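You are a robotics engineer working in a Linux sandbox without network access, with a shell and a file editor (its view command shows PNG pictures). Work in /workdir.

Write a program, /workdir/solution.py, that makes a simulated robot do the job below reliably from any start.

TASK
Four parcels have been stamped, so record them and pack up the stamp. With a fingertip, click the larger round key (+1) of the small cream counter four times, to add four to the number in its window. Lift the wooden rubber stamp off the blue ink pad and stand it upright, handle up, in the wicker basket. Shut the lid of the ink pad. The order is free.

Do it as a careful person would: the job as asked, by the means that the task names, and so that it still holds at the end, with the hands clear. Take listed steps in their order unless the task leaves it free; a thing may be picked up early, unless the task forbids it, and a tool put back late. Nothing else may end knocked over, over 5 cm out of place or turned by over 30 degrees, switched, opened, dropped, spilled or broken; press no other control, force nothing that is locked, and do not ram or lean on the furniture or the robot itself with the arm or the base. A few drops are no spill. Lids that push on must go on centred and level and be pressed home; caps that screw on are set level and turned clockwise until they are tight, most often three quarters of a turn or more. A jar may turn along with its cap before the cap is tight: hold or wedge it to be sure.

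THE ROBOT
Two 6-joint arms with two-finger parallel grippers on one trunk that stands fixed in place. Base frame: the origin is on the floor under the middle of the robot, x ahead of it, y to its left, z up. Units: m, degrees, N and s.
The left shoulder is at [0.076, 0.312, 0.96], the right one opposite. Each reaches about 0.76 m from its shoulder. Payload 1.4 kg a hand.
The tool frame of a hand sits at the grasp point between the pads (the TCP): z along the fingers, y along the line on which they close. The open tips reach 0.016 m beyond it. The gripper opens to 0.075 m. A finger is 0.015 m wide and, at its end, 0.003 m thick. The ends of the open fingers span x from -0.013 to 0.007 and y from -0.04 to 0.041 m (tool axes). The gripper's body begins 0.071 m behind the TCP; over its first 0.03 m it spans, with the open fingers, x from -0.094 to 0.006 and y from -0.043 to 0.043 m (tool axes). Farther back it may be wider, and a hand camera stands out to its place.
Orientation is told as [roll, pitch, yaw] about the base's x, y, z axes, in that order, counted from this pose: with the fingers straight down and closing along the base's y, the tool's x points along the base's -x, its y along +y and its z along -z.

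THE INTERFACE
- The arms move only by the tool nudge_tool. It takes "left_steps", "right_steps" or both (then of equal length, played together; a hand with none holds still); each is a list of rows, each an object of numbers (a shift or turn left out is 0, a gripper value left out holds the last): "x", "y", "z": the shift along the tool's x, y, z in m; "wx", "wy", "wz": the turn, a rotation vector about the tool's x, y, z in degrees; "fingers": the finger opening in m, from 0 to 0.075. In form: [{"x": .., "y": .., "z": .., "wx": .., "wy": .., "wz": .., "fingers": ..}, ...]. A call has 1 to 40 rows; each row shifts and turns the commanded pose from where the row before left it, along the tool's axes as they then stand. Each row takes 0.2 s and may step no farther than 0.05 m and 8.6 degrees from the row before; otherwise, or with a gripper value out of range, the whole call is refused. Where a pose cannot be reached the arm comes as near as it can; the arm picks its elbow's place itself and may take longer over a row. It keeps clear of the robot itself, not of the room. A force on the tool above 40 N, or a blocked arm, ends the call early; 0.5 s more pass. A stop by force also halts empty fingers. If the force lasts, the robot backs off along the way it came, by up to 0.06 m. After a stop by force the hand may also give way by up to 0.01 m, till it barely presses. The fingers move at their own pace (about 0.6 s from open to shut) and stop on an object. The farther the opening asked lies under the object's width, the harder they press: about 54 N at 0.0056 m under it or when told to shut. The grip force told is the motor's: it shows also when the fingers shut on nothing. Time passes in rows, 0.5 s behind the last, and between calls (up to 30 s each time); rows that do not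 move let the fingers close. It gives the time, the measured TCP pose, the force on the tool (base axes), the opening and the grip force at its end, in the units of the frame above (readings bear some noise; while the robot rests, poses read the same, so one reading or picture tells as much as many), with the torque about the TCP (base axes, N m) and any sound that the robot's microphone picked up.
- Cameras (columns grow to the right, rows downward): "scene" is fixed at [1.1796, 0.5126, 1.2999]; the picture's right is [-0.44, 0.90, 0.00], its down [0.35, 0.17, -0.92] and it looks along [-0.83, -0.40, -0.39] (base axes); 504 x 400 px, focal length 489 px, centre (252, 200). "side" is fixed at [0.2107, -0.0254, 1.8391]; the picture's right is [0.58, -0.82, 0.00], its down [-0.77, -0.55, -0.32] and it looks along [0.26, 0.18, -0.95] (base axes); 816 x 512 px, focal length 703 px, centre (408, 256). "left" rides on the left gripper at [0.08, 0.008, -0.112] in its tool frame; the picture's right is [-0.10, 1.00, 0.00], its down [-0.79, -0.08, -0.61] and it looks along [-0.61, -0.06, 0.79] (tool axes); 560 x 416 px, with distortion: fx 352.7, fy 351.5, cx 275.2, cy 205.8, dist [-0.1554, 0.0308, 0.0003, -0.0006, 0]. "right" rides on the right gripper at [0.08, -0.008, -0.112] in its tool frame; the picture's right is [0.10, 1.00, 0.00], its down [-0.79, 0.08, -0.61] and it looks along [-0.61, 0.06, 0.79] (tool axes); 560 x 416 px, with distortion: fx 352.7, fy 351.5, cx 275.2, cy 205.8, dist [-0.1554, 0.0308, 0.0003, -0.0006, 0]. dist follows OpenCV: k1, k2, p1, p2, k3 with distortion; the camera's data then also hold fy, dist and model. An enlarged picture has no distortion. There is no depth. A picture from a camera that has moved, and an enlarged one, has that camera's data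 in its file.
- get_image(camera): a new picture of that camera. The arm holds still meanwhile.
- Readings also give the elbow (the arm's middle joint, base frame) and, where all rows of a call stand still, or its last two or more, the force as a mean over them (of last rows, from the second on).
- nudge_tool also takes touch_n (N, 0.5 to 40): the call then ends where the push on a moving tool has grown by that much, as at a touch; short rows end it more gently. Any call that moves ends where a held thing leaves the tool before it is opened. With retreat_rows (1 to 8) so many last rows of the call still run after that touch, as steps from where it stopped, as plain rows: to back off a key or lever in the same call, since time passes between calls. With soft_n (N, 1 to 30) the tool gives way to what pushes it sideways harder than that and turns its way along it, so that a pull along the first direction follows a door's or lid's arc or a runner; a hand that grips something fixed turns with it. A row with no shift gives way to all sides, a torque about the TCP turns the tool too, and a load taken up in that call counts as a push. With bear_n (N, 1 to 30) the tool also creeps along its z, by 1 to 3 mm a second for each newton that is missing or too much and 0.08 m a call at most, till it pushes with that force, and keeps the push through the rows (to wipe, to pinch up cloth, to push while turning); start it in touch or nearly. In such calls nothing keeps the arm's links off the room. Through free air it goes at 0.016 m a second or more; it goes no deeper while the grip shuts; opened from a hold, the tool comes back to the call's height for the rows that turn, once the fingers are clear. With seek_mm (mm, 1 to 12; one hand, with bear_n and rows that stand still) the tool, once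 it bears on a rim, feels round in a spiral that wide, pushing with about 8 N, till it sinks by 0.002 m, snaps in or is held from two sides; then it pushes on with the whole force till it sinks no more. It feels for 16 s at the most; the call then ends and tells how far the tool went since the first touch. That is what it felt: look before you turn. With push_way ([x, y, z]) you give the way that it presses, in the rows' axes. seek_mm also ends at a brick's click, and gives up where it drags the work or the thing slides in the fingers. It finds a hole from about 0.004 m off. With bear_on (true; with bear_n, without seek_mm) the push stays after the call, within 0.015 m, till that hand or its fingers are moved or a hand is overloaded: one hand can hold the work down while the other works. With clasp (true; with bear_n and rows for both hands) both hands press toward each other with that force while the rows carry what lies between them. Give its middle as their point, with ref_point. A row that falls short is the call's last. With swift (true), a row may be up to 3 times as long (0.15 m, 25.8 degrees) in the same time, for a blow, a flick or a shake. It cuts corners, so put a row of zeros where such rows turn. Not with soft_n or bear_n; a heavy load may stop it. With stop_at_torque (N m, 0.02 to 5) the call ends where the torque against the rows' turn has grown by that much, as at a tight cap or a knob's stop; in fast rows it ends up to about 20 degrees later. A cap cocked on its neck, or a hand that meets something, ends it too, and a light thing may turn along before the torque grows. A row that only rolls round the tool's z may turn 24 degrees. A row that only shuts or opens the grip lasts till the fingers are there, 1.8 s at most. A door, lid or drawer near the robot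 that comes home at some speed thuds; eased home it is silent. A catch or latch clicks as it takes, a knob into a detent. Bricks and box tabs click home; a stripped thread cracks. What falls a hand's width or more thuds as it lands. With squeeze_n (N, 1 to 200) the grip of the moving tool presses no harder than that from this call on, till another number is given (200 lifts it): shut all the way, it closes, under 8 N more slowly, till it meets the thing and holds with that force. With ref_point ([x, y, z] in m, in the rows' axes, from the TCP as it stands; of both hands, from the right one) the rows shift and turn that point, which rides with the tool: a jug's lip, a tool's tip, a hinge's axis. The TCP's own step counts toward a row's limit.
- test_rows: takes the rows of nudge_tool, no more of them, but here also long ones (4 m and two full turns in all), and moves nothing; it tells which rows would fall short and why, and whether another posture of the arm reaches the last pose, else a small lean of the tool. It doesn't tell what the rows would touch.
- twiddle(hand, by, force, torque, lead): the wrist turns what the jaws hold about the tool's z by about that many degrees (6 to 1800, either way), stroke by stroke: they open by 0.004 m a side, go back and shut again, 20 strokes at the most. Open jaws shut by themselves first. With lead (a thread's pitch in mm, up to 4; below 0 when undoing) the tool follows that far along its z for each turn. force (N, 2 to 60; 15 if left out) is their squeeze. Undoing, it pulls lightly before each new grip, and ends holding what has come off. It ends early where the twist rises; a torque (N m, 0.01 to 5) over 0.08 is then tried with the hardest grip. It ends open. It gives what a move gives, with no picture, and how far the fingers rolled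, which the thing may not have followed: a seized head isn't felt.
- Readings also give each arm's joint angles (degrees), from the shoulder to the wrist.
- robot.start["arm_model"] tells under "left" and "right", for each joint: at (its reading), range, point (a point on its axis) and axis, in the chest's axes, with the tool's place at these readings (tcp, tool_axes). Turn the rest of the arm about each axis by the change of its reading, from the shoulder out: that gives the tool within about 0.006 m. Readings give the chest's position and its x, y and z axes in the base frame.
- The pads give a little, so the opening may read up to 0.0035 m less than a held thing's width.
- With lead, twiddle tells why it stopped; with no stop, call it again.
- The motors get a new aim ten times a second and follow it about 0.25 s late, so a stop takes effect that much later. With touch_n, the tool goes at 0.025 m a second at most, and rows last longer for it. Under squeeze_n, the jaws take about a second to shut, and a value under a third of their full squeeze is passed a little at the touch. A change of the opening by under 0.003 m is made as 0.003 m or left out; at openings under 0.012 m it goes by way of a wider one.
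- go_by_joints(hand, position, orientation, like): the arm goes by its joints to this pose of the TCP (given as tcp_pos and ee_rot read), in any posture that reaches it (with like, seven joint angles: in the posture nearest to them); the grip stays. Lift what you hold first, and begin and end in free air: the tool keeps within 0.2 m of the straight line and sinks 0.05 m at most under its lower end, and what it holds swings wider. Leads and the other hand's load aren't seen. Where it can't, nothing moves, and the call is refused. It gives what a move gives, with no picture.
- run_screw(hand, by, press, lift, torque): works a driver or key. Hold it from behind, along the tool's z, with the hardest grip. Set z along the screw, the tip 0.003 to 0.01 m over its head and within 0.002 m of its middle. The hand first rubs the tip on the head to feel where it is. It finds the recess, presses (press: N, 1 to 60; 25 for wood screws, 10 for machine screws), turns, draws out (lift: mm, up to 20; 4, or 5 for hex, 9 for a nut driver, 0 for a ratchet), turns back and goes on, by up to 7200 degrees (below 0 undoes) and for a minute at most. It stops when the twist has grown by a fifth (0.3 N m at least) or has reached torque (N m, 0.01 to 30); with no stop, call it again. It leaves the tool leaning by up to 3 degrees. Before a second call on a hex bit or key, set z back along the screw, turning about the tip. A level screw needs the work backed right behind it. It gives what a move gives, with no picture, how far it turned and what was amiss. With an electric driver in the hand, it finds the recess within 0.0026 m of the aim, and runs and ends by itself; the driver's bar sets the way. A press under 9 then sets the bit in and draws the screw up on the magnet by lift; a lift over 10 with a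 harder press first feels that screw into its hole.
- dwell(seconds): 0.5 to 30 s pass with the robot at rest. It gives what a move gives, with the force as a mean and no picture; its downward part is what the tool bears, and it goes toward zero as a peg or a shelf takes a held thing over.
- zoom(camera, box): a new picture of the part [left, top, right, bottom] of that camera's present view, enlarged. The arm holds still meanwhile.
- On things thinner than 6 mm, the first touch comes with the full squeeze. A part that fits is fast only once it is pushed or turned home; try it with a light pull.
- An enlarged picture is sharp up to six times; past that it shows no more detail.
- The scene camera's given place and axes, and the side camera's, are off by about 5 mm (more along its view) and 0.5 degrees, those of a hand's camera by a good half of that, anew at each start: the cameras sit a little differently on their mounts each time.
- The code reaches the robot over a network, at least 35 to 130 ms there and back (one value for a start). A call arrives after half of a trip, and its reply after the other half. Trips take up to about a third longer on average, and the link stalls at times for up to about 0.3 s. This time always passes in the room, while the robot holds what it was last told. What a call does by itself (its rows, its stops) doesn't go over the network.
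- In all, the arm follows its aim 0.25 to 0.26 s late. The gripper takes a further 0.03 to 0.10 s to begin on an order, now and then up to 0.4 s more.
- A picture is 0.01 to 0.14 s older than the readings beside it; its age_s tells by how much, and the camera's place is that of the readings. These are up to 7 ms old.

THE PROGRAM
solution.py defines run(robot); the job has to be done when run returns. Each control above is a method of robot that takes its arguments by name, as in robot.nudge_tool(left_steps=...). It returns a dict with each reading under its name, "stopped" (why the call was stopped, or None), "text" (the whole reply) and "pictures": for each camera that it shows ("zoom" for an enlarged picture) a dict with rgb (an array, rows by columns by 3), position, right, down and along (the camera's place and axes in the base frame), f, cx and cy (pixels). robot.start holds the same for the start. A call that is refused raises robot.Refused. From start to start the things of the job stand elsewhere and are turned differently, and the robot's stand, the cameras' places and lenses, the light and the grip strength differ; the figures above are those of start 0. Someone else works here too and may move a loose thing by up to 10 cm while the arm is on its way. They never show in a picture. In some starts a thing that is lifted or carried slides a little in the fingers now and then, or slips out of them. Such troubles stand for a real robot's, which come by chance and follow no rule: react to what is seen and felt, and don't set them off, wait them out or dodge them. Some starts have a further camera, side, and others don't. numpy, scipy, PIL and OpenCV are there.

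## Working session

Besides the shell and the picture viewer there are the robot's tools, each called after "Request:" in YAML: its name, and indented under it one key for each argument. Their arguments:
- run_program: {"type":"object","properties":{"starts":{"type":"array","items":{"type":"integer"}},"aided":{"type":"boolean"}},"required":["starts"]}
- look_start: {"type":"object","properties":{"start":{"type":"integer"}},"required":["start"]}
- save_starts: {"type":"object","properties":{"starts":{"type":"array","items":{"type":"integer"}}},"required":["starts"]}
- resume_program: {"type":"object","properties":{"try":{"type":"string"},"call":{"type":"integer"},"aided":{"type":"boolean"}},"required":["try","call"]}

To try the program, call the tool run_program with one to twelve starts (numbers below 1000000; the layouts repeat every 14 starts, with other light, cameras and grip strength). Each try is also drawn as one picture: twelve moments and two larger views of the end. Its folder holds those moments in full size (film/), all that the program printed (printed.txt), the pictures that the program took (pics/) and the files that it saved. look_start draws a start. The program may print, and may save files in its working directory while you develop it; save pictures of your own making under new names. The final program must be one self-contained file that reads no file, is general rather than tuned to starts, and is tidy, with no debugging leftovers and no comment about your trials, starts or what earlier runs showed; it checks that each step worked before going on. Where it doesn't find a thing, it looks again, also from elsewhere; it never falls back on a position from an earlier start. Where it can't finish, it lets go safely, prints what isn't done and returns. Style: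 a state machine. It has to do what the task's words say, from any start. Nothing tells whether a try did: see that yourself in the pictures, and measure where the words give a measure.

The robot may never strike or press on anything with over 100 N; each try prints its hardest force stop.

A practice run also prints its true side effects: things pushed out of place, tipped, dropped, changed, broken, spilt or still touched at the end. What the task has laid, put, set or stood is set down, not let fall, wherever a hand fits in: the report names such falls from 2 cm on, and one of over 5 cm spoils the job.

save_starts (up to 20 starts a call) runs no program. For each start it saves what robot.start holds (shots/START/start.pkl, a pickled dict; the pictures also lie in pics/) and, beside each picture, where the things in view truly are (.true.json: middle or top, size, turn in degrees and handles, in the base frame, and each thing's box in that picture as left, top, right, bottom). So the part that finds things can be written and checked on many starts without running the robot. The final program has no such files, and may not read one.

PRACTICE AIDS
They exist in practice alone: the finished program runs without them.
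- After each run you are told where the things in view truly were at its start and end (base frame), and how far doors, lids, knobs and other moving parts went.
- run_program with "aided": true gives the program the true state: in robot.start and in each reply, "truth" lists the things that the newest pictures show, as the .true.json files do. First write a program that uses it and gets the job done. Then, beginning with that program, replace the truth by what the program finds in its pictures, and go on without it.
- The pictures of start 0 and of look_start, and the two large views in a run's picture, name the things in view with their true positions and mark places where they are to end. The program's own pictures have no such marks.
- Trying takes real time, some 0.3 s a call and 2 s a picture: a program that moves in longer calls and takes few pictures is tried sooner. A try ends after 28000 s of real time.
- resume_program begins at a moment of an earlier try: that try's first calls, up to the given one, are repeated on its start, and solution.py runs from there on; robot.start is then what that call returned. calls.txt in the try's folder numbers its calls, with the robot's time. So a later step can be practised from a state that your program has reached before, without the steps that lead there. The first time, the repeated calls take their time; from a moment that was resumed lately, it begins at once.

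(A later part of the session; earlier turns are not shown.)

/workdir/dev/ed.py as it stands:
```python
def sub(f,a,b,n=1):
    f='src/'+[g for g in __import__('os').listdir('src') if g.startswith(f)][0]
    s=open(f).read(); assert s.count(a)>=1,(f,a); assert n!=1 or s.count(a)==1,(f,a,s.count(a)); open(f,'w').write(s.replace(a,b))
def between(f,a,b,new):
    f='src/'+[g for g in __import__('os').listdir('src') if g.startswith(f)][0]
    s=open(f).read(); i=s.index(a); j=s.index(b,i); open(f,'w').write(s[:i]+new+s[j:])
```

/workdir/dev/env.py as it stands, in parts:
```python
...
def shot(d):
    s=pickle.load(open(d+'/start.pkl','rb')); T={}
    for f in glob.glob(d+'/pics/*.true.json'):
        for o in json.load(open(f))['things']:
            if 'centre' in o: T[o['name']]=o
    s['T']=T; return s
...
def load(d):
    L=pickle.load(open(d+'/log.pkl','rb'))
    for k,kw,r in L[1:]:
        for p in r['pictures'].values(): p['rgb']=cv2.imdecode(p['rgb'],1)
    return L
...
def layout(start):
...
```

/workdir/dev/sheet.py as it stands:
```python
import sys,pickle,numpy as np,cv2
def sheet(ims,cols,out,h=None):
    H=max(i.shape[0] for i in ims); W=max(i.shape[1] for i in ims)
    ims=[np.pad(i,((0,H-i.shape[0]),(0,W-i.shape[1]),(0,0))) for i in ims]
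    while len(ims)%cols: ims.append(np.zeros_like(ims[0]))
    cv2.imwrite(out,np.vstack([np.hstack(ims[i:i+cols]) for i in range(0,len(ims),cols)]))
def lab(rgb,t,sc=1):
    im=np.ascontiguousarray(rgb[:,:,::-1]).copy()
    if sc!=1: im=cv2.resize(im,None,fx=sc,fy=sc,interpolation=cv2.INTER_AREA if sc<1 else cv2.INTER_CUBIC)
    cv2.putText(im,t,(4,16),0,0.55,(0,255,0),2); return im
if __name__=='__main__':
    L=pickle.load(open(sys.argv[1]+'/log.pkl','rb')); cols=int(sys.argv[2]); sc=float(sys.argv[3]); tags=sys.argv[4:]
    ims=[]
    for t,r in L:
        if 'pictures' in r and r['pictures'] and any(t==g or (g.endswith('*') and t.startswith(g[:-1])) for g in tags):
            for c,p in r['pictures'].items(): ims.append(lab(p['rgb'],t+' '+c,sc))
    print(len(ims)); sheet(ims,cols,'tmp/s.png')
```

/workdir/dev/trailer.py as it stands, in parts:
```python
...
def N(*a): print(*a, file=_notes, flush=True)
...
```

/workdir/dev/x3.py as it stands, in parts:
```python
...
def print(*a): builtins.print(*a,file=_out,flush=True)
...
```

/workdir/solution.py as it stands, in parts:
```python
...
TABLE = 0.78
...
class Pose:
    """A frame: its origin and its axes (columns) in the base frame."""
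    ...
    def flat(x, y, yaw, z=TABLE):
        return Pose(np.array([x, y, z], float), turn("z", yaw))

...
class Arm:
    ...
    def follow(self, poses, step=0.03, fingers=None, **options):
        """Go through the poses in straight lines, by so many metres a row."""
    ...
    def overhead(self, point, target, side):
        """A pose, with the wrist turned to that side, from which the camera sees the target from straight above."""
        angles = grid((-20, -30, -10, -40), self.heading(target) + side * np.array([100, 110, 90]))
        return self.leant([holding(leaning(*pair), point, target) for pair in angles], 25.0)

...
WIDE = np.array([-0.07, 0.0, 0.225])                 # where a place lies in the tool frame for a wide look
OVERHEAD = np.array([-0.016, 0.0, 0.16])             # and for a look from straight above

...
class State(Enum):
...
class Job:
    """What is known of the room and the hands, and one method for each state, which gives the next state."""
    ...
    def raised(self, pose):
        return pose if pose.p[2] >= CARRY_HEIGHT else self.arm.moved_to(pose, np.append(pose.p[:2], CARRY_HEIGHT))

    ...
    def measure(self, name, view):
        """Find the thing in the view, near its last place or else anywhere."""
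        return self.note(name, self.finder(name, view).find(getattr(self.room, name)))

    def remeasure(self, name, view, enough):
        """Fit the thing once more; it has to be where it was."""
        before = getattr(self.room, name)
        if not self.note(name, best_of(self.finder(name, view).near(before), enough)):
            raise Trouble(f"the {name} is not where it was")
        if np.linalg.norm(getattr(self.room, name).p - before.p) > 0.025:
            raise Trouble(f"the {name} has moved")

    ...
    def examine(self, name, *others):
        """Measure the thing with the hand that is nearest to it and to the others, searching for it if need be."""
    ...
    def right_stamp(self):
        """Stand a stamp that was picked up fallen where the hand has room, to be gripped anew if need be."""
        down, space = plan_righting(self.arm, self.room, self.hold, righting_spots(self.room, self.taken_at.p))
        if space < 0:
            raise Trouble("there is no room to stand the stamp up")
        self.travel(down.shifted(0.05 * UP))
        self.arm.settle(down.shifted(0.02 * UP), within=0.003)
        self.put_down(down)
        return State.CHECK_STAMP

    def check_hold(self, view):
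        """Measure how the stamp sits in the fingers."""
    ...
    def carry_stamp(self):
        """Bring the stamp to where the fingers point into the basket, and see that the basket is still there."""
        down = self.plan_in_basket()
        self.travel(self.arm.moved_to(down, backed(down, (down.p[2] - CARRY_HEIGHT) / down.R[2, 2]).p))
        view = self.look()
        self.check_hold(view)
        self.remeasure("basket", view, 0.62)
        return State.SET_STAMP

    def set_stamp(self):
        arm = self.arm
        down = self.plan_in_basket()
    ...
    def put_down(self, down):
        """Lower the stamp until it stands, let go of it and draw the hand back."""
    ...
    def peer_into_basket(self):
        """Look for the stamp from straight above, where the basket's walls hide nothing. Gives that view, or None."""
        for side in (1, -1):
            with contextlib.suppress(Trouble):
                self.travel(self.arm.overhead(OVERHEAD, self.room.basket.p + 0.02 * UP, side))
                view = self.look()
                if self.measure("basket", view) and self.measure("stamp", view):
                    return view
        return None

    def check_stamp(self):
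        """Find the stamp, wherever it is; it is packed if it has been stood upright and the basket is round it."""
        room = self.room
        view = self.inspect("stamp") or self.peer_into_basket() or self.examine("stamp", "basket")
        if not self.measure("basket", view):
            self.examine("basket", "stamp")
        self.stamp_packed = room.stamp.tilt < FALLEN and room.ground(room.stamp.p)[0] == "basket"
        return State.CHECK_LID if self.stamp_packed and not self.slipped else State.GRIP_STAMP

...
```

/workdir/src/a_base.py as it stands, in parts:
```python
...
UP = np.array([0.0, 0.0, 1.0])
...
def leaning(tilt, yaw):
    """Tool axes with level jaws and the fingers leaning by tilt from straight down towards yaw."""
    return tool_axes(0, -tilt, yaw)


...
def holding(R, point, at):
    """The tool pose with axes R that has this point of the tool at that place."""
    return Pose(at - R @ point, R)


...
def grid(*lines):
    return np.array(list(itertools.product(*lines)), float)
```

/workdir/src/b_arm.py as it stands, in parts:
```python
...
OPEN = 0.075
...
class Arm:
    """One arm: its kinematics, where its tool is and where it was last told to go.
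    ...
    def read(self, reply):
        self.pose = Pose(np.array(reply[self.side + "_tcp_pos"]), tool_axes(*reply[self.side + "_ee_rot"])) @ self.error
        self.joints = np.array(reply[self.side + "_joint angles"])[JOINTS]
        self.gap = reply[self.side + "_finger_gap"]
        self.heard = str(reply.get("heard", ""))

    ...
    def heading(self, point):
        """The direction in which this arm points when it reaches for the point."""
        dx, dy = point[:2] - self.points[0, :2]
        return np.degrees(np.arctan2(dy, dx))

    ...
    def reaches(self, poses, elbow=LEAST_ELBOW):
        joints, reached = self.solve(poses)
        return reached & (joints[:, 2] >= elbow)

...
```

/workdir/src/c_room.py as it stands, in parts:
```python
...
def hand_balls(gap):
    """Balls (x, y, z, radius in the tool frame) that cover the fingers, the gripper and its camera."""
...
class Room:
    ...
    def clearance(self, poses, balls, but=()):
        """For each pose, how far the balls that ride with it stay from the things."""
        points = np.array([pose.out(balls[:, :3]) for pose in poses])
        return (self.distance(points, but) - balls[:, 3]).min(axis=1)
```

View /workdir/tmp/s.png

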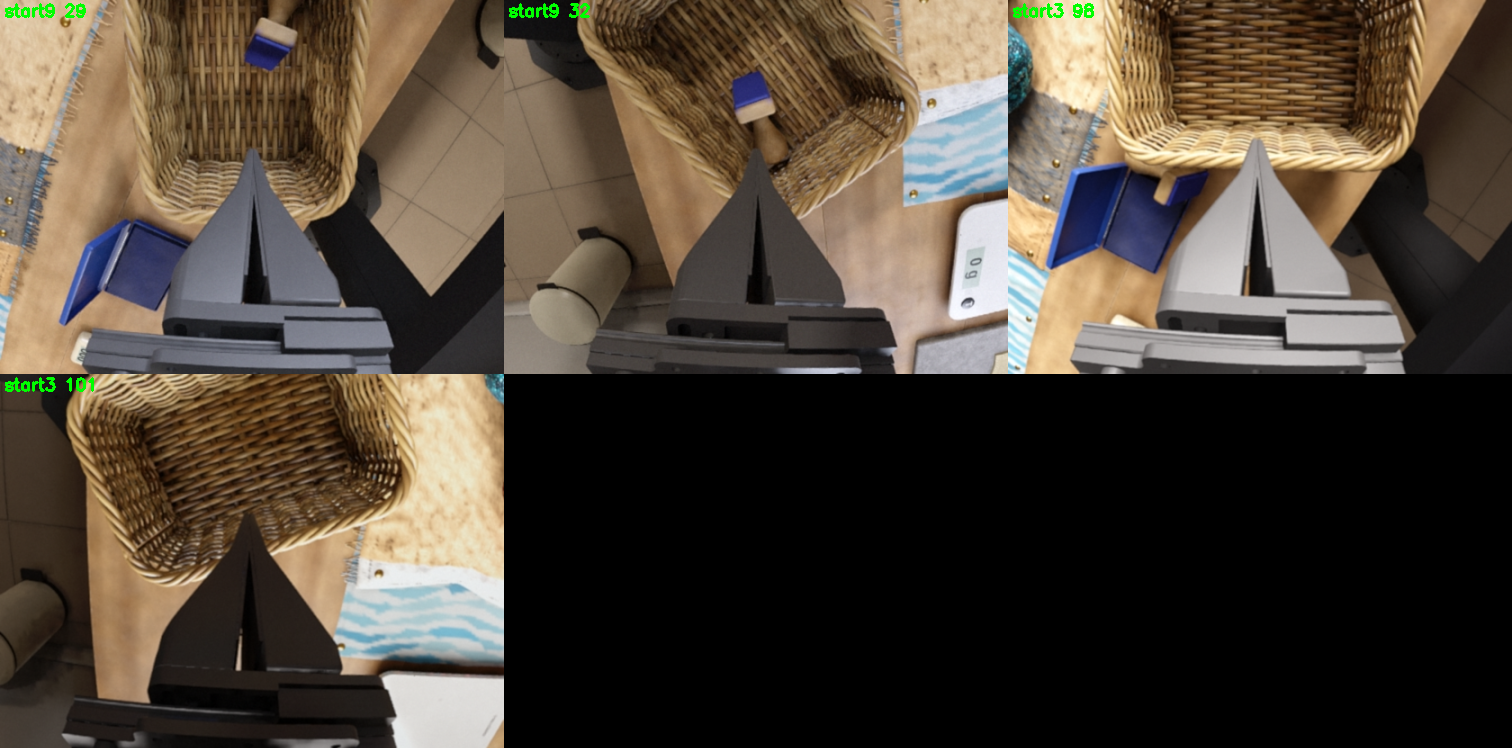

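```bash
cd /workdir; export OMP_NUM_THREADS=1 OPENBLAS_NUM_THREADS=1; cat > dev/o1.py <<'E'
exec(open('dev/env.py').read())
class RB: pass
for pt,leans in (((-.016,0,.16),(-20,-30,-10,-40)),((-.06,0,.17),(-25,-15,-35,-5)),((-.07,0,.2),(-25,-15,-35,-5)),((-.07,0,.225),(-25,-15,-35,-5))):
  out=[]
  for k in range(14):
    s=shot('shots/%d'%(14+k)); rb=RB(); rb.start=s; arm=Arm(rb,'right'); room=layout(k); t=room.basket.p+.02*UP; o=''
    for side in (1,-1):
        ang=grid(leans,arm.heading(t)+side*np.array([100,110,90]))
        poses=[holding(leaning(*a),np.array(pt),t) for a in ang]; r=arm.reaches(poses,25.)
        if not r.any(): o+='   x/  '; continue
        p=poses[r.argmax()]; o+='%4d/%2d'%(ang[r.argmax()][0],1000*room.clearance([p],hand_balls(OPEN))[0])
    out.append(o)
  print(pt,'|'.join(out))
E
python3 dev/o1.py; sed -n '/RIGHT_STAMP/,$p' runs/032_start1/notes.txt | sed -E 's/err \[[^]]*\] \[[^]]*\]//; s/ +/ /g' | cut -c1-150 | tail -62
```

```text
(-0.016, 0, 0.16)    x/     x/  | -20/63 -20/66| -20/62 -20/62| -20/67 -20/63| -30/51 -30/51| -20/62 -20/65| -20/62 -20/67| -20/67 -20/63| -20/62 -20/63| -20/64 -20/62| -20/62 -20/62|   x/     x/  |   x/     x/  | -20/62 -20/65
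(-0.06, 0, 0.17)    x/     x/  | -25/88 -25/89| -25/90 -25/88| -25/99 -25/93| -35/79 -35/81| -25/88 -25/88| -25/90 -25/99| -25/89 -25/88| -35/80 -35/80| -25/88 -25/89| -25/93 -25/88|   x/     x/  |   x/     x/  | -35/79 -35/83
(-0.07, 0, 0.2)    x/     x/  | -25/118 -25/119| -25/121 -25/118| -25/124 -25/120|   x/     x/  | -25/118 -25/119|   x/     x/  | -25/119 -25/118|   x/     x/  | -35/112 -35/109| -25/121 -25/118|   x/     x/  |   x/     x/  |   x/     x/  
(-0.07, 0, 0.225)    x/     x/  | -25/139 -25/140| -25/140 -25/139|   x/     x/  |   x/     x/  | -25/139 -25/141|   x/     x/  | -25/140 -25/139|   x/     x/  |   x/     x/  |   x/     x/  |   x/     x/  |   x/     x/  |   x/     x/  
 TRUE rubber stamp [0.457, -0.119, 0.883] -89.0 41 
 TRUE rubber stamp [0.455, -0.12, 0.847] -89.0 41 
 TRUE rubber stamp [0.456, -0.12, 0.851] -89.0 41 
 put_down lean 40 tool tilt 71 yaw 179
 TRUE rubber stamp [0.455, -0.122, 0.831] -89.0 41 
 TRUE rubber stamp [0.422, -0.121, 0.831] -89.0 41 
 TRUE lid of the ink pad [0.469, -0.103, 0.813] None None 130.0
 TRUE ink pad [0.407, -0.116, 0.786] -78.0 0 
 TRUE rubber stamp [0.431, -0.127, 0.806] -98.0 91 
 TRUE lid of the ink pad [0.478, -0.101, 0.793] None None 164.7
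CHECK_STAMP call 123 t 206.6 cpu 32.7
 125 r stamp sup 0.90 [ 392.2 -124.3 811.3] yaw 147 tilt 92 grip-knob [ 35. 35.6 -149.4]
 127 r stamp sup 0.89 [ 391.7 -123.8 810.6] yaw 159 tilt 93 grip-knob [ 18.5 15. -129.7]
 127 r basket sup 0.62 [576.7 44.9 780. ] yaw 46 
GRIP_STAMP call 127 t 217.3 cpu 39.1
 129 r stamp sup 0.86 [ 393.8 -123.1 810.9] yaw -177 tilt 93 grip-knob [ 2.7 2. -61.4]
 131 r stamp sup 0.79 [ 394.2 -122.1 811.2] yaw -167 tilt 93 grip-knob [ -1.9 0.3 -11. ]
 TRUE rubber stamp [0.428, -0.129, 0.969] -99.0 92 
 134 hold knob [-3.2 0. 5.8] axis [-56.6 -1.2 8.7] gap 0.0306 sups []
 after_grip RIGHT_STAMP psi 99
RIGHT_STAMP call 134 t 228.5 cpu 41.0
 TRUE rubber stamp [0.452, -0.122, 0.886] -88.0 27 
 TRUE rubber stamp [0.449, -0.125, 0.849] -88.0 27 
 TRUE rubber stamp [0.454, -0.121, 0.856] -88.0 26 
 put_down lean 30 tool tilt 69 yaw -175
 TRUE rubber stamp [0.451, -0.124, 0.834] -88.0 27 
 TRUE lid of the ink pad [0.478, -0.101, 0.788] None None 172.5
 TRUE rubber stamp [0.453, -0.122, 0.83] -88.0 26 
 TRUE lid of the ink pad [0.478, -0.101, 0.783] None None 180.0
 TRUE rubber stamp [0.438, -0.123, 0.832] -89.0 5 
 TRUE rubber stamp [0.435, -0.124, 0.831] -89.0 0 
CHECK_STAMP call 143 t 248.4 cpu 41.4
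 145 r stamp sup 0.91 [ 441.9 -129.6 792. ] yaw -1 tilt 0 grip-knob [ 24.2 15.2 -114.6]
 147 r stamp sup 0.96 [ 443.5 -128.5 792. ] yaw -2 tilt 0 grip-knob [ 1.5 -1.5 -104.1]
 147 basket NOT SEEN [0.14, 0.14, 0.34, 0.34, 0.32, 0.32]
 150 basket NOT SEEN [0.11, 0.1, 0.51, 0.51, 0.47, 0.47]
 152 l basket sup 0.60 [ 416.4 -305.7 780. ] yaw 109 
 155 r basket sup 0.85 [ 408.3 -363.8 780. ] yaw 72 
 157 r basket sup 0.90 [ 411.8 -367.8 780. ] yaw 71 
GRIP_STAMP call 157 t 271.2 cpu 44.6
 159 r stamp sup 0.88 [ 442.2 -125.6 792. ] yaw -1 tilt 0 grip-knob [ 3.3 -3.1 -52. ]
 161 r stamp sup 0.89 [ 441.6 -123.9 792. ] yaw -1 tilt 0 grip-knob [ 0.7 -0.9 1. ]
 TRUE rubber stamp [0.433, -0.123, 0.956] -89.0 2 
 164 hold knob [-5.7 0.9 -6.3] axis [ -7.6 4.4 -56.6] gap 0.0295 sups []
 after_grip CARRY_STAMP psi 8
CARRY_STAMP call 164 t 282.7 cpu 45.9
 spot [0. 0. 8.] yaw -50 space 23
 TRUE rubber stamp [0.381, -0.363, 0.963] -138.0 9 
 166 hold knob [-4.7 0.9 -7.2] axis [ -8.1 4.3 -56.6] gap 0.0295 sups []
 166 r basket sup 0.97 [ 409.6 -362.9 780. ] yaw 73 
SET_STAMP call 166 t 285.7 cpu 46.4
 spot [0. 0. 8.] yaw -50 space 22
 TRUE rubber stamp [0.399, -0.359, 0.901] -138.0 8 
 TRUE rubber stamp [0.401, -0.359, 0.846] -138.0 8 
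 put_down lean 0 tool tilt 9 yaw 155
 TRUE rubber stamp [0.399, -0.359, 0.829] -137.0 8 
 TRUE rubber stamp [0.396, -0.354, 0.827] -137.0 0 
CHECK_STAMP call 172 t 295.1 cpu 46.5
 174 r stamp sup 0.82 [ 405.3 -354.8 788. ] yaw -51 tilt 0 grip-knob [ -0.5 -4.7 -101.7]
 174 r basket sup 0.96 [ 411.8 -360.9 780. ] yaw 71 
PARK call 174 t 296.9 cpu 47.1
END call 175 t 299.4 cpu 47.1
```

```bash
cd /workdir; cat > tmp/e.py <<'E'
exec(open('dev/ed.py').read())
sub('e','OVERHEAD = np.array([-0.016, 0.0, 0.16])             # and','OVERHEAD = np.array([-0.06, 0.0, 0.17])              # and')
sub('b','grid((-20, -30, -10, -40), self','grid((-25, -35, -15), self')
sub('h','self.room.basket.p + 0.02 * UP, side))','self.room.basket.p + 0.02 * UP, side), OPEN)')
sub('h','''        self.put_down(down)
        return State.CHECK_STAMP

    def check_hold''','''        self.put_down(down)
        return State.FIND_BASKET

    def check_hold''')
sub('h','''        if not self.measure("basket", view):
            self.examine("basket", "stamp")
''','''        try:
            self.remeasure("basket", view, 0.62)
        except Trouble:
            self.examine("basket", "stamp")
''')
E
python3 tmp/e.py; cat src/*.py dev/trailer.py > solution.py; grep -n "pad" src/g_plan.py | head -20; for s in 2 3 6 10; do echo == $s; grep -E "put_down|TRUE ink|TRUE lid" runs/032_start$s/notes.txt | cut -c1-100; done
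```

```text
70:    """The pad and the basket, and where the stamp was found unless something is close by."""
72:    return [room.pad.p, room.basket.p] + [found_at] * bool(free)
93:    An upright lid shoves the pad away when it is borne down upon, so it is only tipped forward, in a rising stroke.
98:        lid = room.pad @ lid_frame(angle)
104:        end, depths, away = LID_TIPPED, (0.028, 0.012), room.pad.R[:, 0] / np.cos(np.radians(tilt))
106:        end, depths, away = 0.0, (0.018, 0.018), -(room.pad @ lid_frame(room.lid)).R[:, 2]
116:        way = tilt, arm.heading(room.pad.out(HINGE + [0, across, 0])) + twist, across
118:        space = room.clearance(path, hand_balls(0), ["pad", "lid"]).min()
== 2
   put_down lean 30 tool tilt 72 yaw 167
   put_down lean 0 tool tilt 15 yaw 141
== 3
   put_down lean 30 tool tilt 71 yaw -178
== 6
   put_down lean 40 tool tilt 71 yaw -85
   TRUE lid of the ink pad [0.531, -0.103, 0.822] None None 106.7
   TRUE ink pad [0.479, -0.104, 0.786] -89.0 0 
   put_down lean 10 tool tilt 70 yaw 149
   TRUE lid of the ink pad [0.534, -0.103, 0.822] None None 107.1
   put_down lean 0 tool tilt 16 yaw -157
== 10
   put_down lean 0 tool tilt 56 yaw 173
   put_down lean 0 tool tilt 49 yaw -30
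   put_down lean 0 tool tilt 19 yaw 164
```

Request:
run_program:
  starts: [5603]
  aided: true

```text
start 5603: the program ran to its end; ended at 177 s after 127 calls; force stops 0; side effects: none; picture: runs/033_start5603/film.png
truly, at the start (base frame, m): row key of the counter middle [0.442, 0.208, 0.8], slid to -0.0 (shut 0.0, open 0.002); rubber stamp middle [0.509, 0.03, 0.831], turned -90.0 degrees; work basket top [0.462, -0.176, 0.788], turned -152.0 degrees; lid of the ink pad middle [0.56, 0.03, 0.822], turned to 105.1 degrees (shut 0.0, open 180.0); zero key of the counter middle [0.436, 0.184, 0.8], slid to -0.0 (shut 0.0, open 0.002); row counter middle [0.46, 0.2, 0.79], turned -90.0 degrees; work basket middle [0.462, -0.176, 0.83], turned -152.0 degrees; ink pad middle [0.509, 0.03, 0.786], turned -90.0 degrees
truly, at the end (base frame, m): row key of the counter middle [0.441, 0.208, 0.8], slid to -0.0 (shut 0.0, open 0.002); rubber stamp middle [0.449, -0.184, 0.827], turned -138.0 degrees; work basket top [0.462, -0.176, 0.788], turned -152.0 degrees; lid of the ink pad middle [0.509, 0.029, 0.795], turned to -0.0 degrees (shut 0.0, open 180.0); work basket middle [0.462, -0.176, 0.83], turned -152.0 degrees; zero key of the counter middle [0.435, 0.184, 0.8], slid to -0.0 (shut 0.0, open 0.002); row counter middle [0.459, 0.2, 0.79], turned -90.0 degrees; lever of the button press middle [0.643, 0.582, 1.087], turned to -0.0 degrees (shut 0.0, open 62.0)
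truly, parts that move: row key of the counter slides from 0 (shut) to 2 (open) mm: -0 at the start, -0 to 1.2 on the way, -0 at the end; lid of the ink pad turns from 0 (shut) to 180 (open) degrees: 105.1 at the start, -0 to 105.1 on the way, -0 at the end; zero key of the counter slides from 0 (shut) to 2 (open) mm: -0 at the start, -0 to -0 on the way, -0 at the end; lever of the button press turns from 0 (shut) to 62 (open) degrees: -0 at the start, -0 to -0 on the way, -0 at the end; kitchen scale tare button slides from 0 (shut) to 2 (open) mm: -0 at the start, -0 to -0 on the way, -0 at the end
Done.
```

```bash
cd /workdir; sed -E 's/err \[[^]]*\] \[[^]]*\]//; s/ +/ /g' runs/033_start5603/notes.txt | cut -c1-140 | head -60; echo; sed -E 's/err \[[^]]*\] \[[^]]*\]//; s/ +/ /g' runs/028_start5603/notes.txt | cut -c1-140 | sed -n 10,30p; sed -n 20,32p runs/028_start5603/calls.txt | cut -c1-200
```

```text
SURVEY call 0 t 0 cpu 0.6
 glance ('counter', [463.0, 196.0], 0) ('pad', [510.0, 26.0], 0) ('basket', [463.0, -181.0], 29)
FIND_PAD call 2 t 8.3 cpu 2.4
 4 r pad sup 0.99 [501.6 44.2 780. ] yaw 7 lid 104.6 
 6 r pad sup 0.98 [508.9 36.7 780. ] yaw 7 lid 104.8 
FIND_BASKET call 6 t 14.4 cpu 3.0
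 8 r basket sup 0.87 [ 460.8 -163.1 780. ] yaw 33 
 10 r basket sup 0.90 [ 460.3 -160.8 780. ] yaw 35 
FIND_STAMP call 10 t 19.0 cpu 3.5
 12 r pad sup 0.99 [508.1 35.6 780. ] yaw 7 lid 104.8 
 12 r stamp sup 0.92 [513. 38.8 792. ] yaw 7 tilt 0 grip-knob [ 12.1 1.2 -112.4]
GRIP_STAMP call 12 t 22.4 cpu 4.0
 14 r stamp sup 0.91 [515.7 36.8 792. ] yaw 7 tilt 0 grip-knob [ -6.2 5. -58.4]
 18 r stamp sup 0.93 [518.3 35. 792. ] yaw 6 tilt 0 grip-knob [1.7 3.2 1.2]
 24 r stamp sup 0.93 [515.4 35. 792. ] yaw 6 tilt 0 grip-knob [-3.3 -0.3 -0.7]
 30 r stamp sup 0.91 [516.3 36.7 792. ] yaw 6 tilt 0 grip-knob [ 1.4 -0.6 2.1]
 TRUE rubber stamp [0.51, 0.033, 0.955] -90.0 8 
 33 hold knob [-6.9 0.7 -6.6] axis [-25.1 0.4 -51.5] gap 0.0294 sups []
CARRY_STAMP call 33 t 42.5 cpu 6.4
 spot [-15. -10. 8.] yaw -41 space 16
 TRUE rubber stamp [0.378, -0.163, 0.969] -136.0 2 
 35 hold knob [-7.2 0.7 -6.7] axis [-24.9 0.5 -51.6] gap 0.0294 sups []
 35 r basket sup 0.89 [ 462.6 -168.1 780. ] yaw 36 
SET_STAMP call 35 t 46.8 cpu 6.9
 spot [-15. -10. 8.] yaw -43 space 17
 TRUE rubber stamp [0.45, -0.183, 0.905] -138.0 2 
 TRUE rubber stamp [0.448, -0.184, 0.849] -138.0 2 
 TRUE rubber stamp [0.448, -0.184, 0.833] -138.0 2 
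 TRUE rubber stamp [0.448, -0.185, 0.828] -138.0 2 
CHECK_STAMP call 42 t 58.0 cpu 7.1
 44 r stamp sup 0.86 [ 455.4 -179.3 788. ] yaw -43 tilt 0 grip-knob [ -3.3 -9.9 -110.2]
 44 r basket sup 0.80 [ 465.9 -170.9 780. ] yaw 36 
CHECK_LID call 44 t 60.2 cpu 7.6
 47 l pad sup 0.99 [510. 30.7 780. ] yaw 4 lid 105.7 
SHUT_LID call 47 t 68.2 cpu 8.0
 plan left [ 30. -27. 20.]
 50 l pad sup 0.99 [513.2 25.8 780. ] yaw 4 lid 105.7 
 TRUE lid of the ink pad [0.529, 0.03, 0.822] None None 56.1
CHECK_LID call 54 t 85.3 cpu 9.8
 56 l pad sup 0.95 [507. 19.9 780. ] yaw 5 lid 59.2 
SHUT_LID call 56 t 87.4 cpu 11.2
 plan left [ 20. -29.9 0. ]
 59 l pad sup 0.94 [509.8 17.4 780. ] yaw 5 lid 59.6 
 TRUE lid of the ink pad [0.509, 0.029, 0.794] None None -0.0
 heard 62 thud
CHECK_LID call 66 t 103.0 cpu 11.9
 68 l pad sup 0.82 [522.6 30.6 780. ] yaw 5 lid 9.8 
SHUT_LID call 68 t 105.0 cpu 13.7
 plan left [ 15. -28.1 0. ]
 71 l pad sup 0.85 [525.4 32.6 780. ] yaw 4 lid 2.7 
CHECK_LID call 78 t 119.4 cpu 15.2
 80 l pad sup 0.97 [529. 38.7 780. ] yaw 4 lid 0.0 
FIND_COUNTER call 80 t 121.0 cpu 15.5
 82 l counter sup 0.76 [463.4 220.4 780. ] yaw 4 tip-key [-106.4 -0.9 178.6]
 84 l counter sup 0.92 [463.5 209.4 780. ] yaw 4 tip-key [-9.3 6.3 90. ]
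READ_COUNTER call 86 t 129.2 cpu 16.3
 87 l counter sup 0.95 [462.8 205.1 780. ] yaw 4 tip-key [ 0.7 4.1 86.2]
 NUMBER 0
CLICK_KEY call 87 t 129.2 cpu 16.8
 89 l counter sup 0.90 [461.7 202.9 780. ] yaw 4 tip-key [ 0.6 0.2 18.3]

 12 r pad sup 0.99 [507.7 35.8 780. ] yaw 7 lid 104.6 
 12 r stamp sup 0.90 [512.9 39.1 792. ] yaw 7 grip-knob [ 11.9 1.8 -112.4]
GRIP_STAMP call 12 t 23.2 cpu 4.9
 14 r stamp sup 0.88 [515.7 36.5 792. ] yaw 7 grip-knob [ -4.5 5.1 -56.4]
 20 r stamp sup 0.94 [517. 36.2 792. ] yaw 6 grip-knob [-0.3 2.5 -0.3]
 23 hold knob [-4.6 -2.7 -1. ] axis [-22.9 -1.8 -52.5] gap 0.0294 sups []
CARRY_STAMP call 23 t 35.5 cpu 6.2
 spot [-0. 10. 8.] yaw -40 space 22
 25 hold knob [-5.1 -2.7 -0.8] axis [-23. -1.7 -52.4] gap 0.0294 sups []
 25 r basket sup 0.91 [ 467.4 -170.6 780. ] yaw -144 
SET_STAMP call 25 t 39.3 cpu 6.7
 spot [ 0. 10. 8.] yaw -41 space 24
 STOP 27 stopped in row 3 (right hand): the held thing left the tool; the commanded pose is now the measured one
 TROUBLE the right hand did not get there: stopped in row 3 (right hand): the held thing left the tool; the commanded pose is now the measur
FIND_BASKET call 29 t 47.1 cpu 6.8
 31 r basket sup 0.88 [ 458.9 -159. 780. ] yaw -145 
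FIND_STAMP call 31 t 49.3 cpu 7.1
 33 r pad sup 0.98 [504. 36.7 780. ] yaw 7 lid 104.8 
 33 stamp NOT SEEN [0.0, 0.0, 0.52, 0.54, 0.36, 0.53]
CHECK_STAMP call 33 t 52.9 cpu 7.8
 35 stamp NOT SEEN [0.41, 0.49, 0.54, 0.52, 0.53, 0.49]
20 30.5 s get_image
21 32.9 s nudge_tool
22 35.5 s nudge_tool
23 35.6 s get_image
24 39.3 s nudge_tool
25 39.3 s get_image
26 41.9 s nudge_tool
27 43.4 s nudge_tool
28 45.0 s dwell
29 47.1 s nudge_tool
30 49.3 s nudge_tool
31 49.4 s get_image
32 52.9 s nudge_tool
```

Request:
run_program:
  starts: [5603]

```text
start 5603: the program ran to its end; ended at 161 s after 106 calls; force stops 0; side effects: none; picture: runs/034_start5603/film.png
truly, at the start (base frame, m): row key of the counter middle [0.442, 0.208, 0.8], slid to -0.0 (shut 0.0, open 0.002); rubber stamp middle [0.509, 0.03, 0.831], turned -90.0 degrees; work basket top [0.462, -0.176, 0.788], turned -152.0 degrees; lid of the ink pad middle [0.56, 0.03, 0.822], turned to 105.1 degrees (shut 0.0, open 180.0); zero key of the counter middle [0.436, 0.184, 0.8], slid to -0.0 (shut 0.0, open 0.002); row counter middle [0.46, 0.2, 0.79], turned -90.0 degrees; work basket middle [0.462, -0.176, 0.83], turned -152.0 degrees; ink pad middle [0.509, 0.03, 0.786], turned -90.0 degrees
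truly, at the end (base frame, m): row key of the counter middle [0.442, 0.208, 0.8], slid to -0.0 (shut 0.0, open 0.002); rubber stamp middle [0.465, -0.176, 0.827], turned -140.0 degrees; work basket top [0.462, -0.176, 0.788], turned -152.0 degrees; lid of the ink pad middle [0.509, 0.03, 0.795], turned to -0.0 degrees (shut 0.0, open 180.0); zero key of the counter middle [0.436, 0.184, 0.8], slid to -0.0 (shut 0.0, open 0.002); work basket middle [0.462, -0.176, 0.83], turned -152.0 degrees; row counter middle [0.46, 0.2, 0.79], turned -90.0 degrees; lever of the button press middle [0.643, 0.582, 1.087], turned to -0.0 degrees (shut 0.0, open 62.0)
truly, parts that move: row key of the counter slides from 0 (shut) to 2 (open) mm: -0 at the start, -0 to 1.1 on the way, -0 at the end; lid of the ink pad turns from 0 (shut) to 180 (open) degrees: 105.1 at the start, -0 to 105.1 on the way, -0 at the end; zero key of the counter slides from 0 (shut) to 2 (open) mm: -0 at the start, -0 to -0 on the way, -0 at the end; lever of the button press turns from 0 (shut) to 62 (open) degrees: -0 at the start, -0 to -0 on the way, -0 at the end
Done.
```

```bash
cd /workdir; ls dev; grep -l -i "resum\|replay" dev/*.py; ls runs | awk -F_ '{print $1}' | uniq -c | tr '\n' ' '; ls runs/021*; cat dev/replay_mode.py 2>/dev/null | head -40
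```

```text
a1.py
a2.py
a3.py
b1.py
b2.py
brief.sh
bundle.py
c1.py
c2.py
c3.py
c4.py
c5.py
c6.py
calls.py
d1.py
d2.py
data.py
digits_mode.py
drift_mode.py
drop_mode.py
ed.py
ends.py
env.py
f1.py
fall.sh
fall_mode.py
g1.py
g2.py
geo.py
inject.py
kin.py
l1.py
l10.py
l11.py
l12.py
l2.py
l3.py
l4.py
l5.py
l6.py
l7.py
l8.py
l9.py
lid_mode.py
moved_mode.py
o1.py
p1.py
pics.py
pr.py
press_mode.py
q1.py
q10.py
q11.py
q12.py
q2.py
q3.py
q4.py
q5.py
q6.py
q7.py
q8.py
q9.py
r1.py
r2.py
r3.py
r4.py
r5.py
r6.py
s1.py
s2.py
s3.py
s4.py
s5.py
s6.py
s7.py
sheet.py
spy_mode.py
stamp_mode.py
swing_mode.py
table_mode.py
trailer.py
v1.py
v2.py
v3.py
w1.py
w2.py
w3.py
x1.py
x2.py
x3.py
xlib.py
dev/a3.py
dev/env.py
dev/l1.py
dev/l2.py
dev/l3.py
dev/l4.py
dev/l5.py
dev/l6.py
dev/l8.py
dev/q10.py
dev/r4.py
dev/v1.py
      1 003       1 004       2 005       4 006      10 007       2 008       8 009       2 010       1 011       2 012       3 013       3 014       3 015       1 016       6 017       1 018       6 019       8 020       1 021       6 022      12 023       8 024       6 025       6 026       8 027      12 028       2 029       1 030       6 031       6 032       1 033       1 034 calls.txt
film
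film.png
log.pkl
notes.txt
pics
printed.txt
solution.py
```

```bash
cd /workdir; tail -30 runs/021*/solution.py; python3 - <<'E'
import pickle
L=pickle.load(open(__import__('glob').glob('runs/021*/log.pkl')[0],'rb'))
print(list(L[0][2].keys())); print(L[0][2].get('pictures',{}).keys())
E
```

```text
    try: _run(_P[0])
    except Exception: N(_tb.format_exc()); print('CRASH', _tb.format_exc()[-300:])
    finally:
        N('END call', _P[0].n, 't', _P[0].t, 'cpu %.1f' % _time.process_time()); _pk.dump(_LOG, open('log.pkl', 'wb'))
_rn = read_number
def read_number(view, counter):
    n = _rn(view, counter); N('   NUMBER', n); return n
_wrap(Job, 'plan_in_basket', lambda s, r: N('   spot', s.room.basket.into((r @ s.hold).p) * 1000, 'yaw %.0f' % (r @ s.hold).yaw, 'space %.0f' % (1000 * s.room.clearance([r], hand_balls(GRIP_OPENING), ['stamp'])[0])))

def _T():
    T = _P[0].T; return 'lid %.0f pad %s' % (T['lid of the ink pad']['now'], (np.array(T['lid of the ink pad']['centre']) * 1000).round().tolist()) + ' %s %s' % (T['ink pad']['centre'], T['ink pad'].get('tilt'))
def shut_lid(self):
    room = self.room
    arm, path = plan_lid(sorted(self.arms, key=lambda arm: arm is not self.arm), room)
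    if arm is not self.arm:
        self.use(arm); self.inspect("pad"); arm, path = plan_lid([arm], room)
    arm.set_fingers(0.0, squeeze_n=20)
    self.travel(path[0]); N('LID', arm.side, _T())
    arm.settle(path[1], within=0.003, step=0.012); N('LID', _T(), arm.pose.p * 1000)
    v = View.of(self.robot.start['pictures']['scene']); c = v.project(self.middle('pad') + 0.02 * UP)
    box = [int(c[0] - 63), int(c[1] - 50), int(c[0] + 63), int(c[1] + 50)]
    for aim, want in zip(arm.ahead(path[2:]), path[2:]):
        arm.go(aim, step=0.007); f = _LOG[-1][2][arm.side + '_contact_force']; self.robot.zoom(camera='scene', box=box)
        N('LID', _P[0].n, _T(), 'miss', (arm.pose.p - want.p) * 1000, f)
    raise SystemExit
Job.shut_lid = shut_lid
_run0 = _run
def _run(robot):
    try: _run0(robot)
    except SystemExit: pass
['stopped', 'text', 't', 'left_tcp_pos', 'left_ee_rot', 'left_contact_force', 'left_wrist_torque', 'left_finger_gap', 'left_gripper_force', 'left_joint angles', 'left_elbow', 'right_tcp_pos', 'right_ee_rot', 'right_contact_force', 'right_wrist_torque', 'right_finger_gap', 'right_gripper_force', 'right_joint angles', 'right_elbow', 'chest position', 'chest axes', 'truth', 'pictures', 'arm_model', 'T']
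dict_keys(['scene', 'right', 'left', 'side'])
```

```bash
cd /workdir; python3 - <<'E'
import pickle
L=pickle.load(open('runs/028_start5603/log.pkl','rb'))
am=L[0][2]['arm_model']
import json
open('dev/resume_mode.py','w').write('''
# ---- dev: begin after a slip of an earlier try
_AM = %r
_run1 = run
def run(robot):
    s = robot.start; N('keys', list(s), list(s.get('pictures', {})))
    s.setdefault('arm_model', _AM); s.setdefault('pictures', {})
    for c in ('scene', 'left', 'right'):
        if c not in s['pictures']: s['pictures'][c] = robot.get_image(camera=c)['pictures'][c]
    _run1(robot)
_sv = Job.survey
def _survey(s):
    s.arm = s.arms[1]; s.slipped = True
    s.arm.follow([s.raised(s.arm.aim)]); p = s.arm.pose
    r = _sv(s); s.room.stamp = Pose.flat(p.p[0], p.p[1], -40, TABLE + .008); return r
Job.survey = _survey
''' % json.loads(json.dumps(am, default=lambda a:a.tolist())))
E
cat src/*.py dev/trailer.py dev/resume_mode.py > solution.py
```

```text
(no output)
```

Request:
resume_program:
  try: "runs/028_start5603"
  call: 28
  aided: true

```text
start 5603: the program ran to its end; ended at 275 s after 156 calls; force stops 0; side effects: none; picture: runs/035_start5603/film.png
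truly, at the start (base frame, m): row key of the counter middle [0.442, 0.208, 0.8], slid to -0.0 (shut 0.0, open 0.002); rubber stamp middle [0.509, 0.03, 0.831], turned -90.0 degrees; work basket top [0.462, -0.176, 0.788], turned -152.0 degrees; lid of the ink pad middle [0.56, 0.03, 0.822], turned to 105.1 degrees (shut 0.0, open 180.0); zero key of the counter middle [0.436, 0.184, 0.8], slid to -0.0 (shut 0.0, open 0.002); row counter middle [0.46, 0.2, 0.79], turned -90.0 degrees; work basket middle [0.462, -0.176, 0.83], turned -152.0 degrees; ink pad middle [0.509, 0.03, 0.786], turned -90.0 degrees
truly, at the end (base frame, m): row key of the counter middle [0.441, 0.208, 0.8], slid to -0.0 (shut 0.0, open 0.002); rubber stamp middle [0.46, -0.167, 0.827], turned 38.0 degrees; work basket top [0.462, -0.176, 0.788], turned -152.0 degrees; lid of the ink pad middle [0.509, 0.03, 0.795], turned to -0.0 degrees (shut 0.0, open 180.0); zero key of the counter middle [0.435, 0.184, 0.8], slid to -0.0 (shut 0.0, open 0.002); work basket middle [0.462, -0.176, 0.83], turned -152.0 degrees; row counter middle [0.459, 0.2, 0.79], turned -90.0 degrees; lever of the button press middle [0.643, 0.582, 1.087], turned to -0.0 degrees (shut 0.0, open 62.0)
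truly, parts that move: row key of the counter slides from 0 (shut) to 2 (open) mm: -0 at the start, -0 to 1.1 on the way, -0 at the end; lid of the ink pad turns from 0 (shut) to 180 (open) degrees: 105.1 at the start, -0 to 105.2 on the way, -0 at the end; zero key of the counter slides from 0 (shut) to 2 (open) mm: -0 at the start, -0 to -0 on the way, -0 at the end; lever of the button press turns from 0 (shut) to 62 (open) degrees: -0 at the start, -0 to -0 on the way, -0 at the end; kitchen scale tare button slides from 0 (shut) to 2 (open) mm: -0 at the start, -0 to -0 on the way, -0 at the end
SHUT_LID: a pose lies out of the left hand's reach
Done.
```

```bash
cd /workdir; sed -E 's/err \[[^]]*\] \[[^]]*\]//; s/ +/ /g' runs/035_start5603/notes.txt | cut -c1-140 | head -90
```

```text
keys ['stopped', 'text', 't', 'left_tcp_pos', 'left_ee_rot', 'left_contact_force', 'left_mean force', 'left_wrist_torque', 'left_finger_gap'
SURVEY call 1 t 46.6 cpu 1.0
 glance ('counter', [468.0, 212.0], 0) ('basket', [464.0, -176.0], -151)
FIND_PAD call 3 t 51.8 cpu 1.8
 glance ('counter', [468.0, 212.0], 0) ('basket', [464.0, -176.0], 29)
 7 pad NOT SEEN [0.33, 0.09, 0.74, 0.74, 0.23, 0.23]
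 9 pad NOT SEEN [0.19, 0.06, 0.32]
 11 r pad sup 1.00 [480.6 58.1 780. ] yaw 6 lid 105.0 
 13 r pad sup 1.00 [508.1 40.9 780. ] yaw 7 lid 104.2 
 15 r pad sup 0.98 [509.4 34.4 780. ] yaw 7 lid 104.4 
FIND_BASKET call 15 t 65.7 cpu 5.0
 17 r basket sup 0.89 [ 462.7 -161. 780. ] yaw 34 
 19 r basket sup 0.92 [ 463.6 -159.8 780. ] yaw 36 
FIND_STAMP call 19 t 70.4 cpu 5.8
 21 r pad sup 1.00 [508.2 36.2 780. ] yaw 7 lid 104.3 
 21 stamp NOT SEEN [0.5, 0.38, 0.34, 0.33, 0.26, 0.5]
CHECK_STAMP call 21 t 73.8 cpu 8.9
 23 r stamp sup 0.77 [ 464.8 -161.6 799.1] yaw 147 tilt 47 grip-knob [ -27.1 -45.1 -110.4]
 25 r stamp sup 0.84 [ 470.7 -155.1 799.3] yaw 147 tilt 49 grip-knob [ -3.2 -14.1 -111.9]
 25 r basket sup 0.81 [ 466.1 -165.6 780. ] yaw 36 
GRIP_STAMP call 25 t 85.0 cpu 14.2
 27 r stamp sup 0.81 [ 469.3 -164.6 799.3] yaw 145 tilt 50 grip-knob [ 6. 3.4 -56.1]
 30 r stamp sup 0.85 [ 467.4 -164.9 799.2] yaw 147 tilt 50 grip-knob [-2.3 0.5 -9.5]
 TRUE rubber stamp [0.439, -0.151, 0.951] -130.0 49 
 33 hold knob [-3.2 -0.3 5.2] axis [ 37.1 1.1 -43.7] gap 0.0306 sups []
RIGHT_STAMP call 33 t 98.0 cpu 15.8
 TRUE rubber stamp [0.512, -0.007, 0.953] 68.0 23 
 TRUE rubber stamp [0.509, 0.027, 0.887] 86.0 3 
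 TRUE rubber stamp [0.51, 0.029, 0.849] 86.0 4 
 TRUE rubber stamp [0.508, 0.026, 0.848] 86.0 3 
 TRUE rubber stamp [0.51, 0.028, 0.852] 86.0 3 
 TRUE rubber stamp [0.509, 0.028, 0.836] 86.0 4 
 TRUE rubber stamp [0.509, 0.028, 0.833] 86.0 3 
 TRUE rubber stamp [0.511, 0.03, 0.831] 86.0 0 
FIND_BASKET call 44 t 121.5 cpu 16.4
 46 r basket sup 0.91 [ 458.4 -159.5 780. ] yaw 36 
FIND_STAMP call 46 t 127.4 cpu 16.9
 48 r pad sup 0.99 [502.7 35.2 780. ] yaw 7 lid 105.4 
 48 r stamp sup 0.91 [510. 37.9 792. ] yaw 3 tilt 0 grip-knob [ 16.6 0.1 -104.6]
GRIP_STAMP call 48 t 130.8 cpu 17.7
 50 r stamp sup 0.91 [512.7 36.3 792. ] yaw 3 tilt 0 grip-knob [ 4.5 4.9 -47.5]
 52 r stamp sup 0.87 [518.6 34.5 792. ] yaw 2 tilt 0 grip-knob [ 0.7 6.1 -2.7]
 58 r stamp sup 0.88 [516.5 36. 792. ] yaw 2 tilt 0 grip-knob [ 1.5 -1.3 1.3]
 TRUE rubber stamp [0.511, 0.029, 0.834] 86.0 1 
 TRUE rubber stamp [0.511, 0.03, 0.953] 87.0 8 
 61 hold knob [-3.7 2. -3. ] axis [-24.7 0.6 -51.7] gap 0.0296 sups []
CARRY_STAMP call 61 t 146.3 cpu 20.9
 spot [0. 0. 8.] yaw -46 space 20
 TRUE rubber stamp [0.386, -0.147, 0.962] 40.0 2 
 63 hold knob [-2.4 2. -4. ] axis [-25.1 -0.3 -51.5] gap 0.0296 sups []
 63 r basket sup 0.92 [ 462.6 -167.5 780. ] yaw 36 
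SET_STAMP call 63 t 150.5 cpu 21.7
 spot [0. 0. 8.] yaw -48 space 20
 TRUE rubber stamp [0.458, -0.168, 0.906] 38.0 3 
 TRUE rubber stamp [0.457, -0.169, 0.847] 38.0 2 
 TRUE rubber stamp [0.459, -0.169, 0.851] 38.0 2 
 TRUE rubber stamp [0.457, -0.169, 0.833] 38.0 2 
 TRUE rubber stamp [0.458, -0.169, 0.829] 38.0 2 
 TRUE rubber stamp [0.46, -0.167, 0.827] 38.0 0 
CHECK_STAMP call 72 t 163.9 cpu 21.9
 74 r stamp sup 0.79 [ 462.4 -162.7 788. ] yaw -47 tilt 0 grip-knob [ -2.8 -6.5 -112.6]
 74 r basket sup 0.79 [ 467.1 -171.1 780. ] yaw 36 
CHECK_LID call 74 t 166.1 cpu 22.5
 77 l pad sup 0.99 [510.4 32.4 780. ] yaw 5 lid 105.9 
SHUT_LID call 77 t 174.5 cpu 22.9
 plan left [ 30. -26.8 20. ]
 80 l pad sup 0.99 [513.3 26.7 780. ] yaw 4 lid 105.8 
 TRUE lid of the ink pad [0.53, 0.031, 0.822] None None 57.3
CHECK_LID call 84 t 192.1 cpu 25.1
 86 l pad sup 0.94 [501.8 32.7 780. ] yaw 5 lid 58.1 
SHUT_LID call 86 t 194.1 cpu 26.5
 plan left [ 15. -25.8 35. ]
 89 l pad sup 0.94 [513.3 34. 780. ] yaw 5 lid 57.3 
 TROUBLE a pose lies out of the left hand's reach []
CHECK_LID call 91 t 201.2 cpu 27.1
 93 l pad sup 0.95 [513.6 35.9 780. ] yaw 4 lid 56.3 
SHUT_LID call 93 t 202.2 cpu 27.4
 plan left [ 20. -26.3 20. ]
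 96 l pad sup 0.93 [517.3 32.9 780. ] yaw 5 lid 56.6 
 TRUE lid of the ink pad [0.509, 0.03, 0.794] None None -0.0
 heard 99 thud
CHECK_LID call 103 t 217.1 cpu 28.2
 105 l pad sup 0.97 [529. 38.5 780. ] yaw 3 lid -0.4 
FIND_COUNTER call 105 t 219.0 cpu 28.5
 107 l counter sup 0.76 [463.8 222.1 780. ] yaw 4 tip-key [-100.2 6.5 180.1]
 109 l counter sup 0.94 [462.6 210.2 780. ] yaw 4 tip-key [-12.2 7.3 88.6]
READ_COUNTER call 111 t 226.9 cpu 29.5
 112 l counter sup 0.95 [462.2 204.6 780. ] yaw 4 tip-key [ 0.1 4.2 86.2]
 NUMBER 0
CLICK_KEY call 112 t 226.9 cpu 30.1
```

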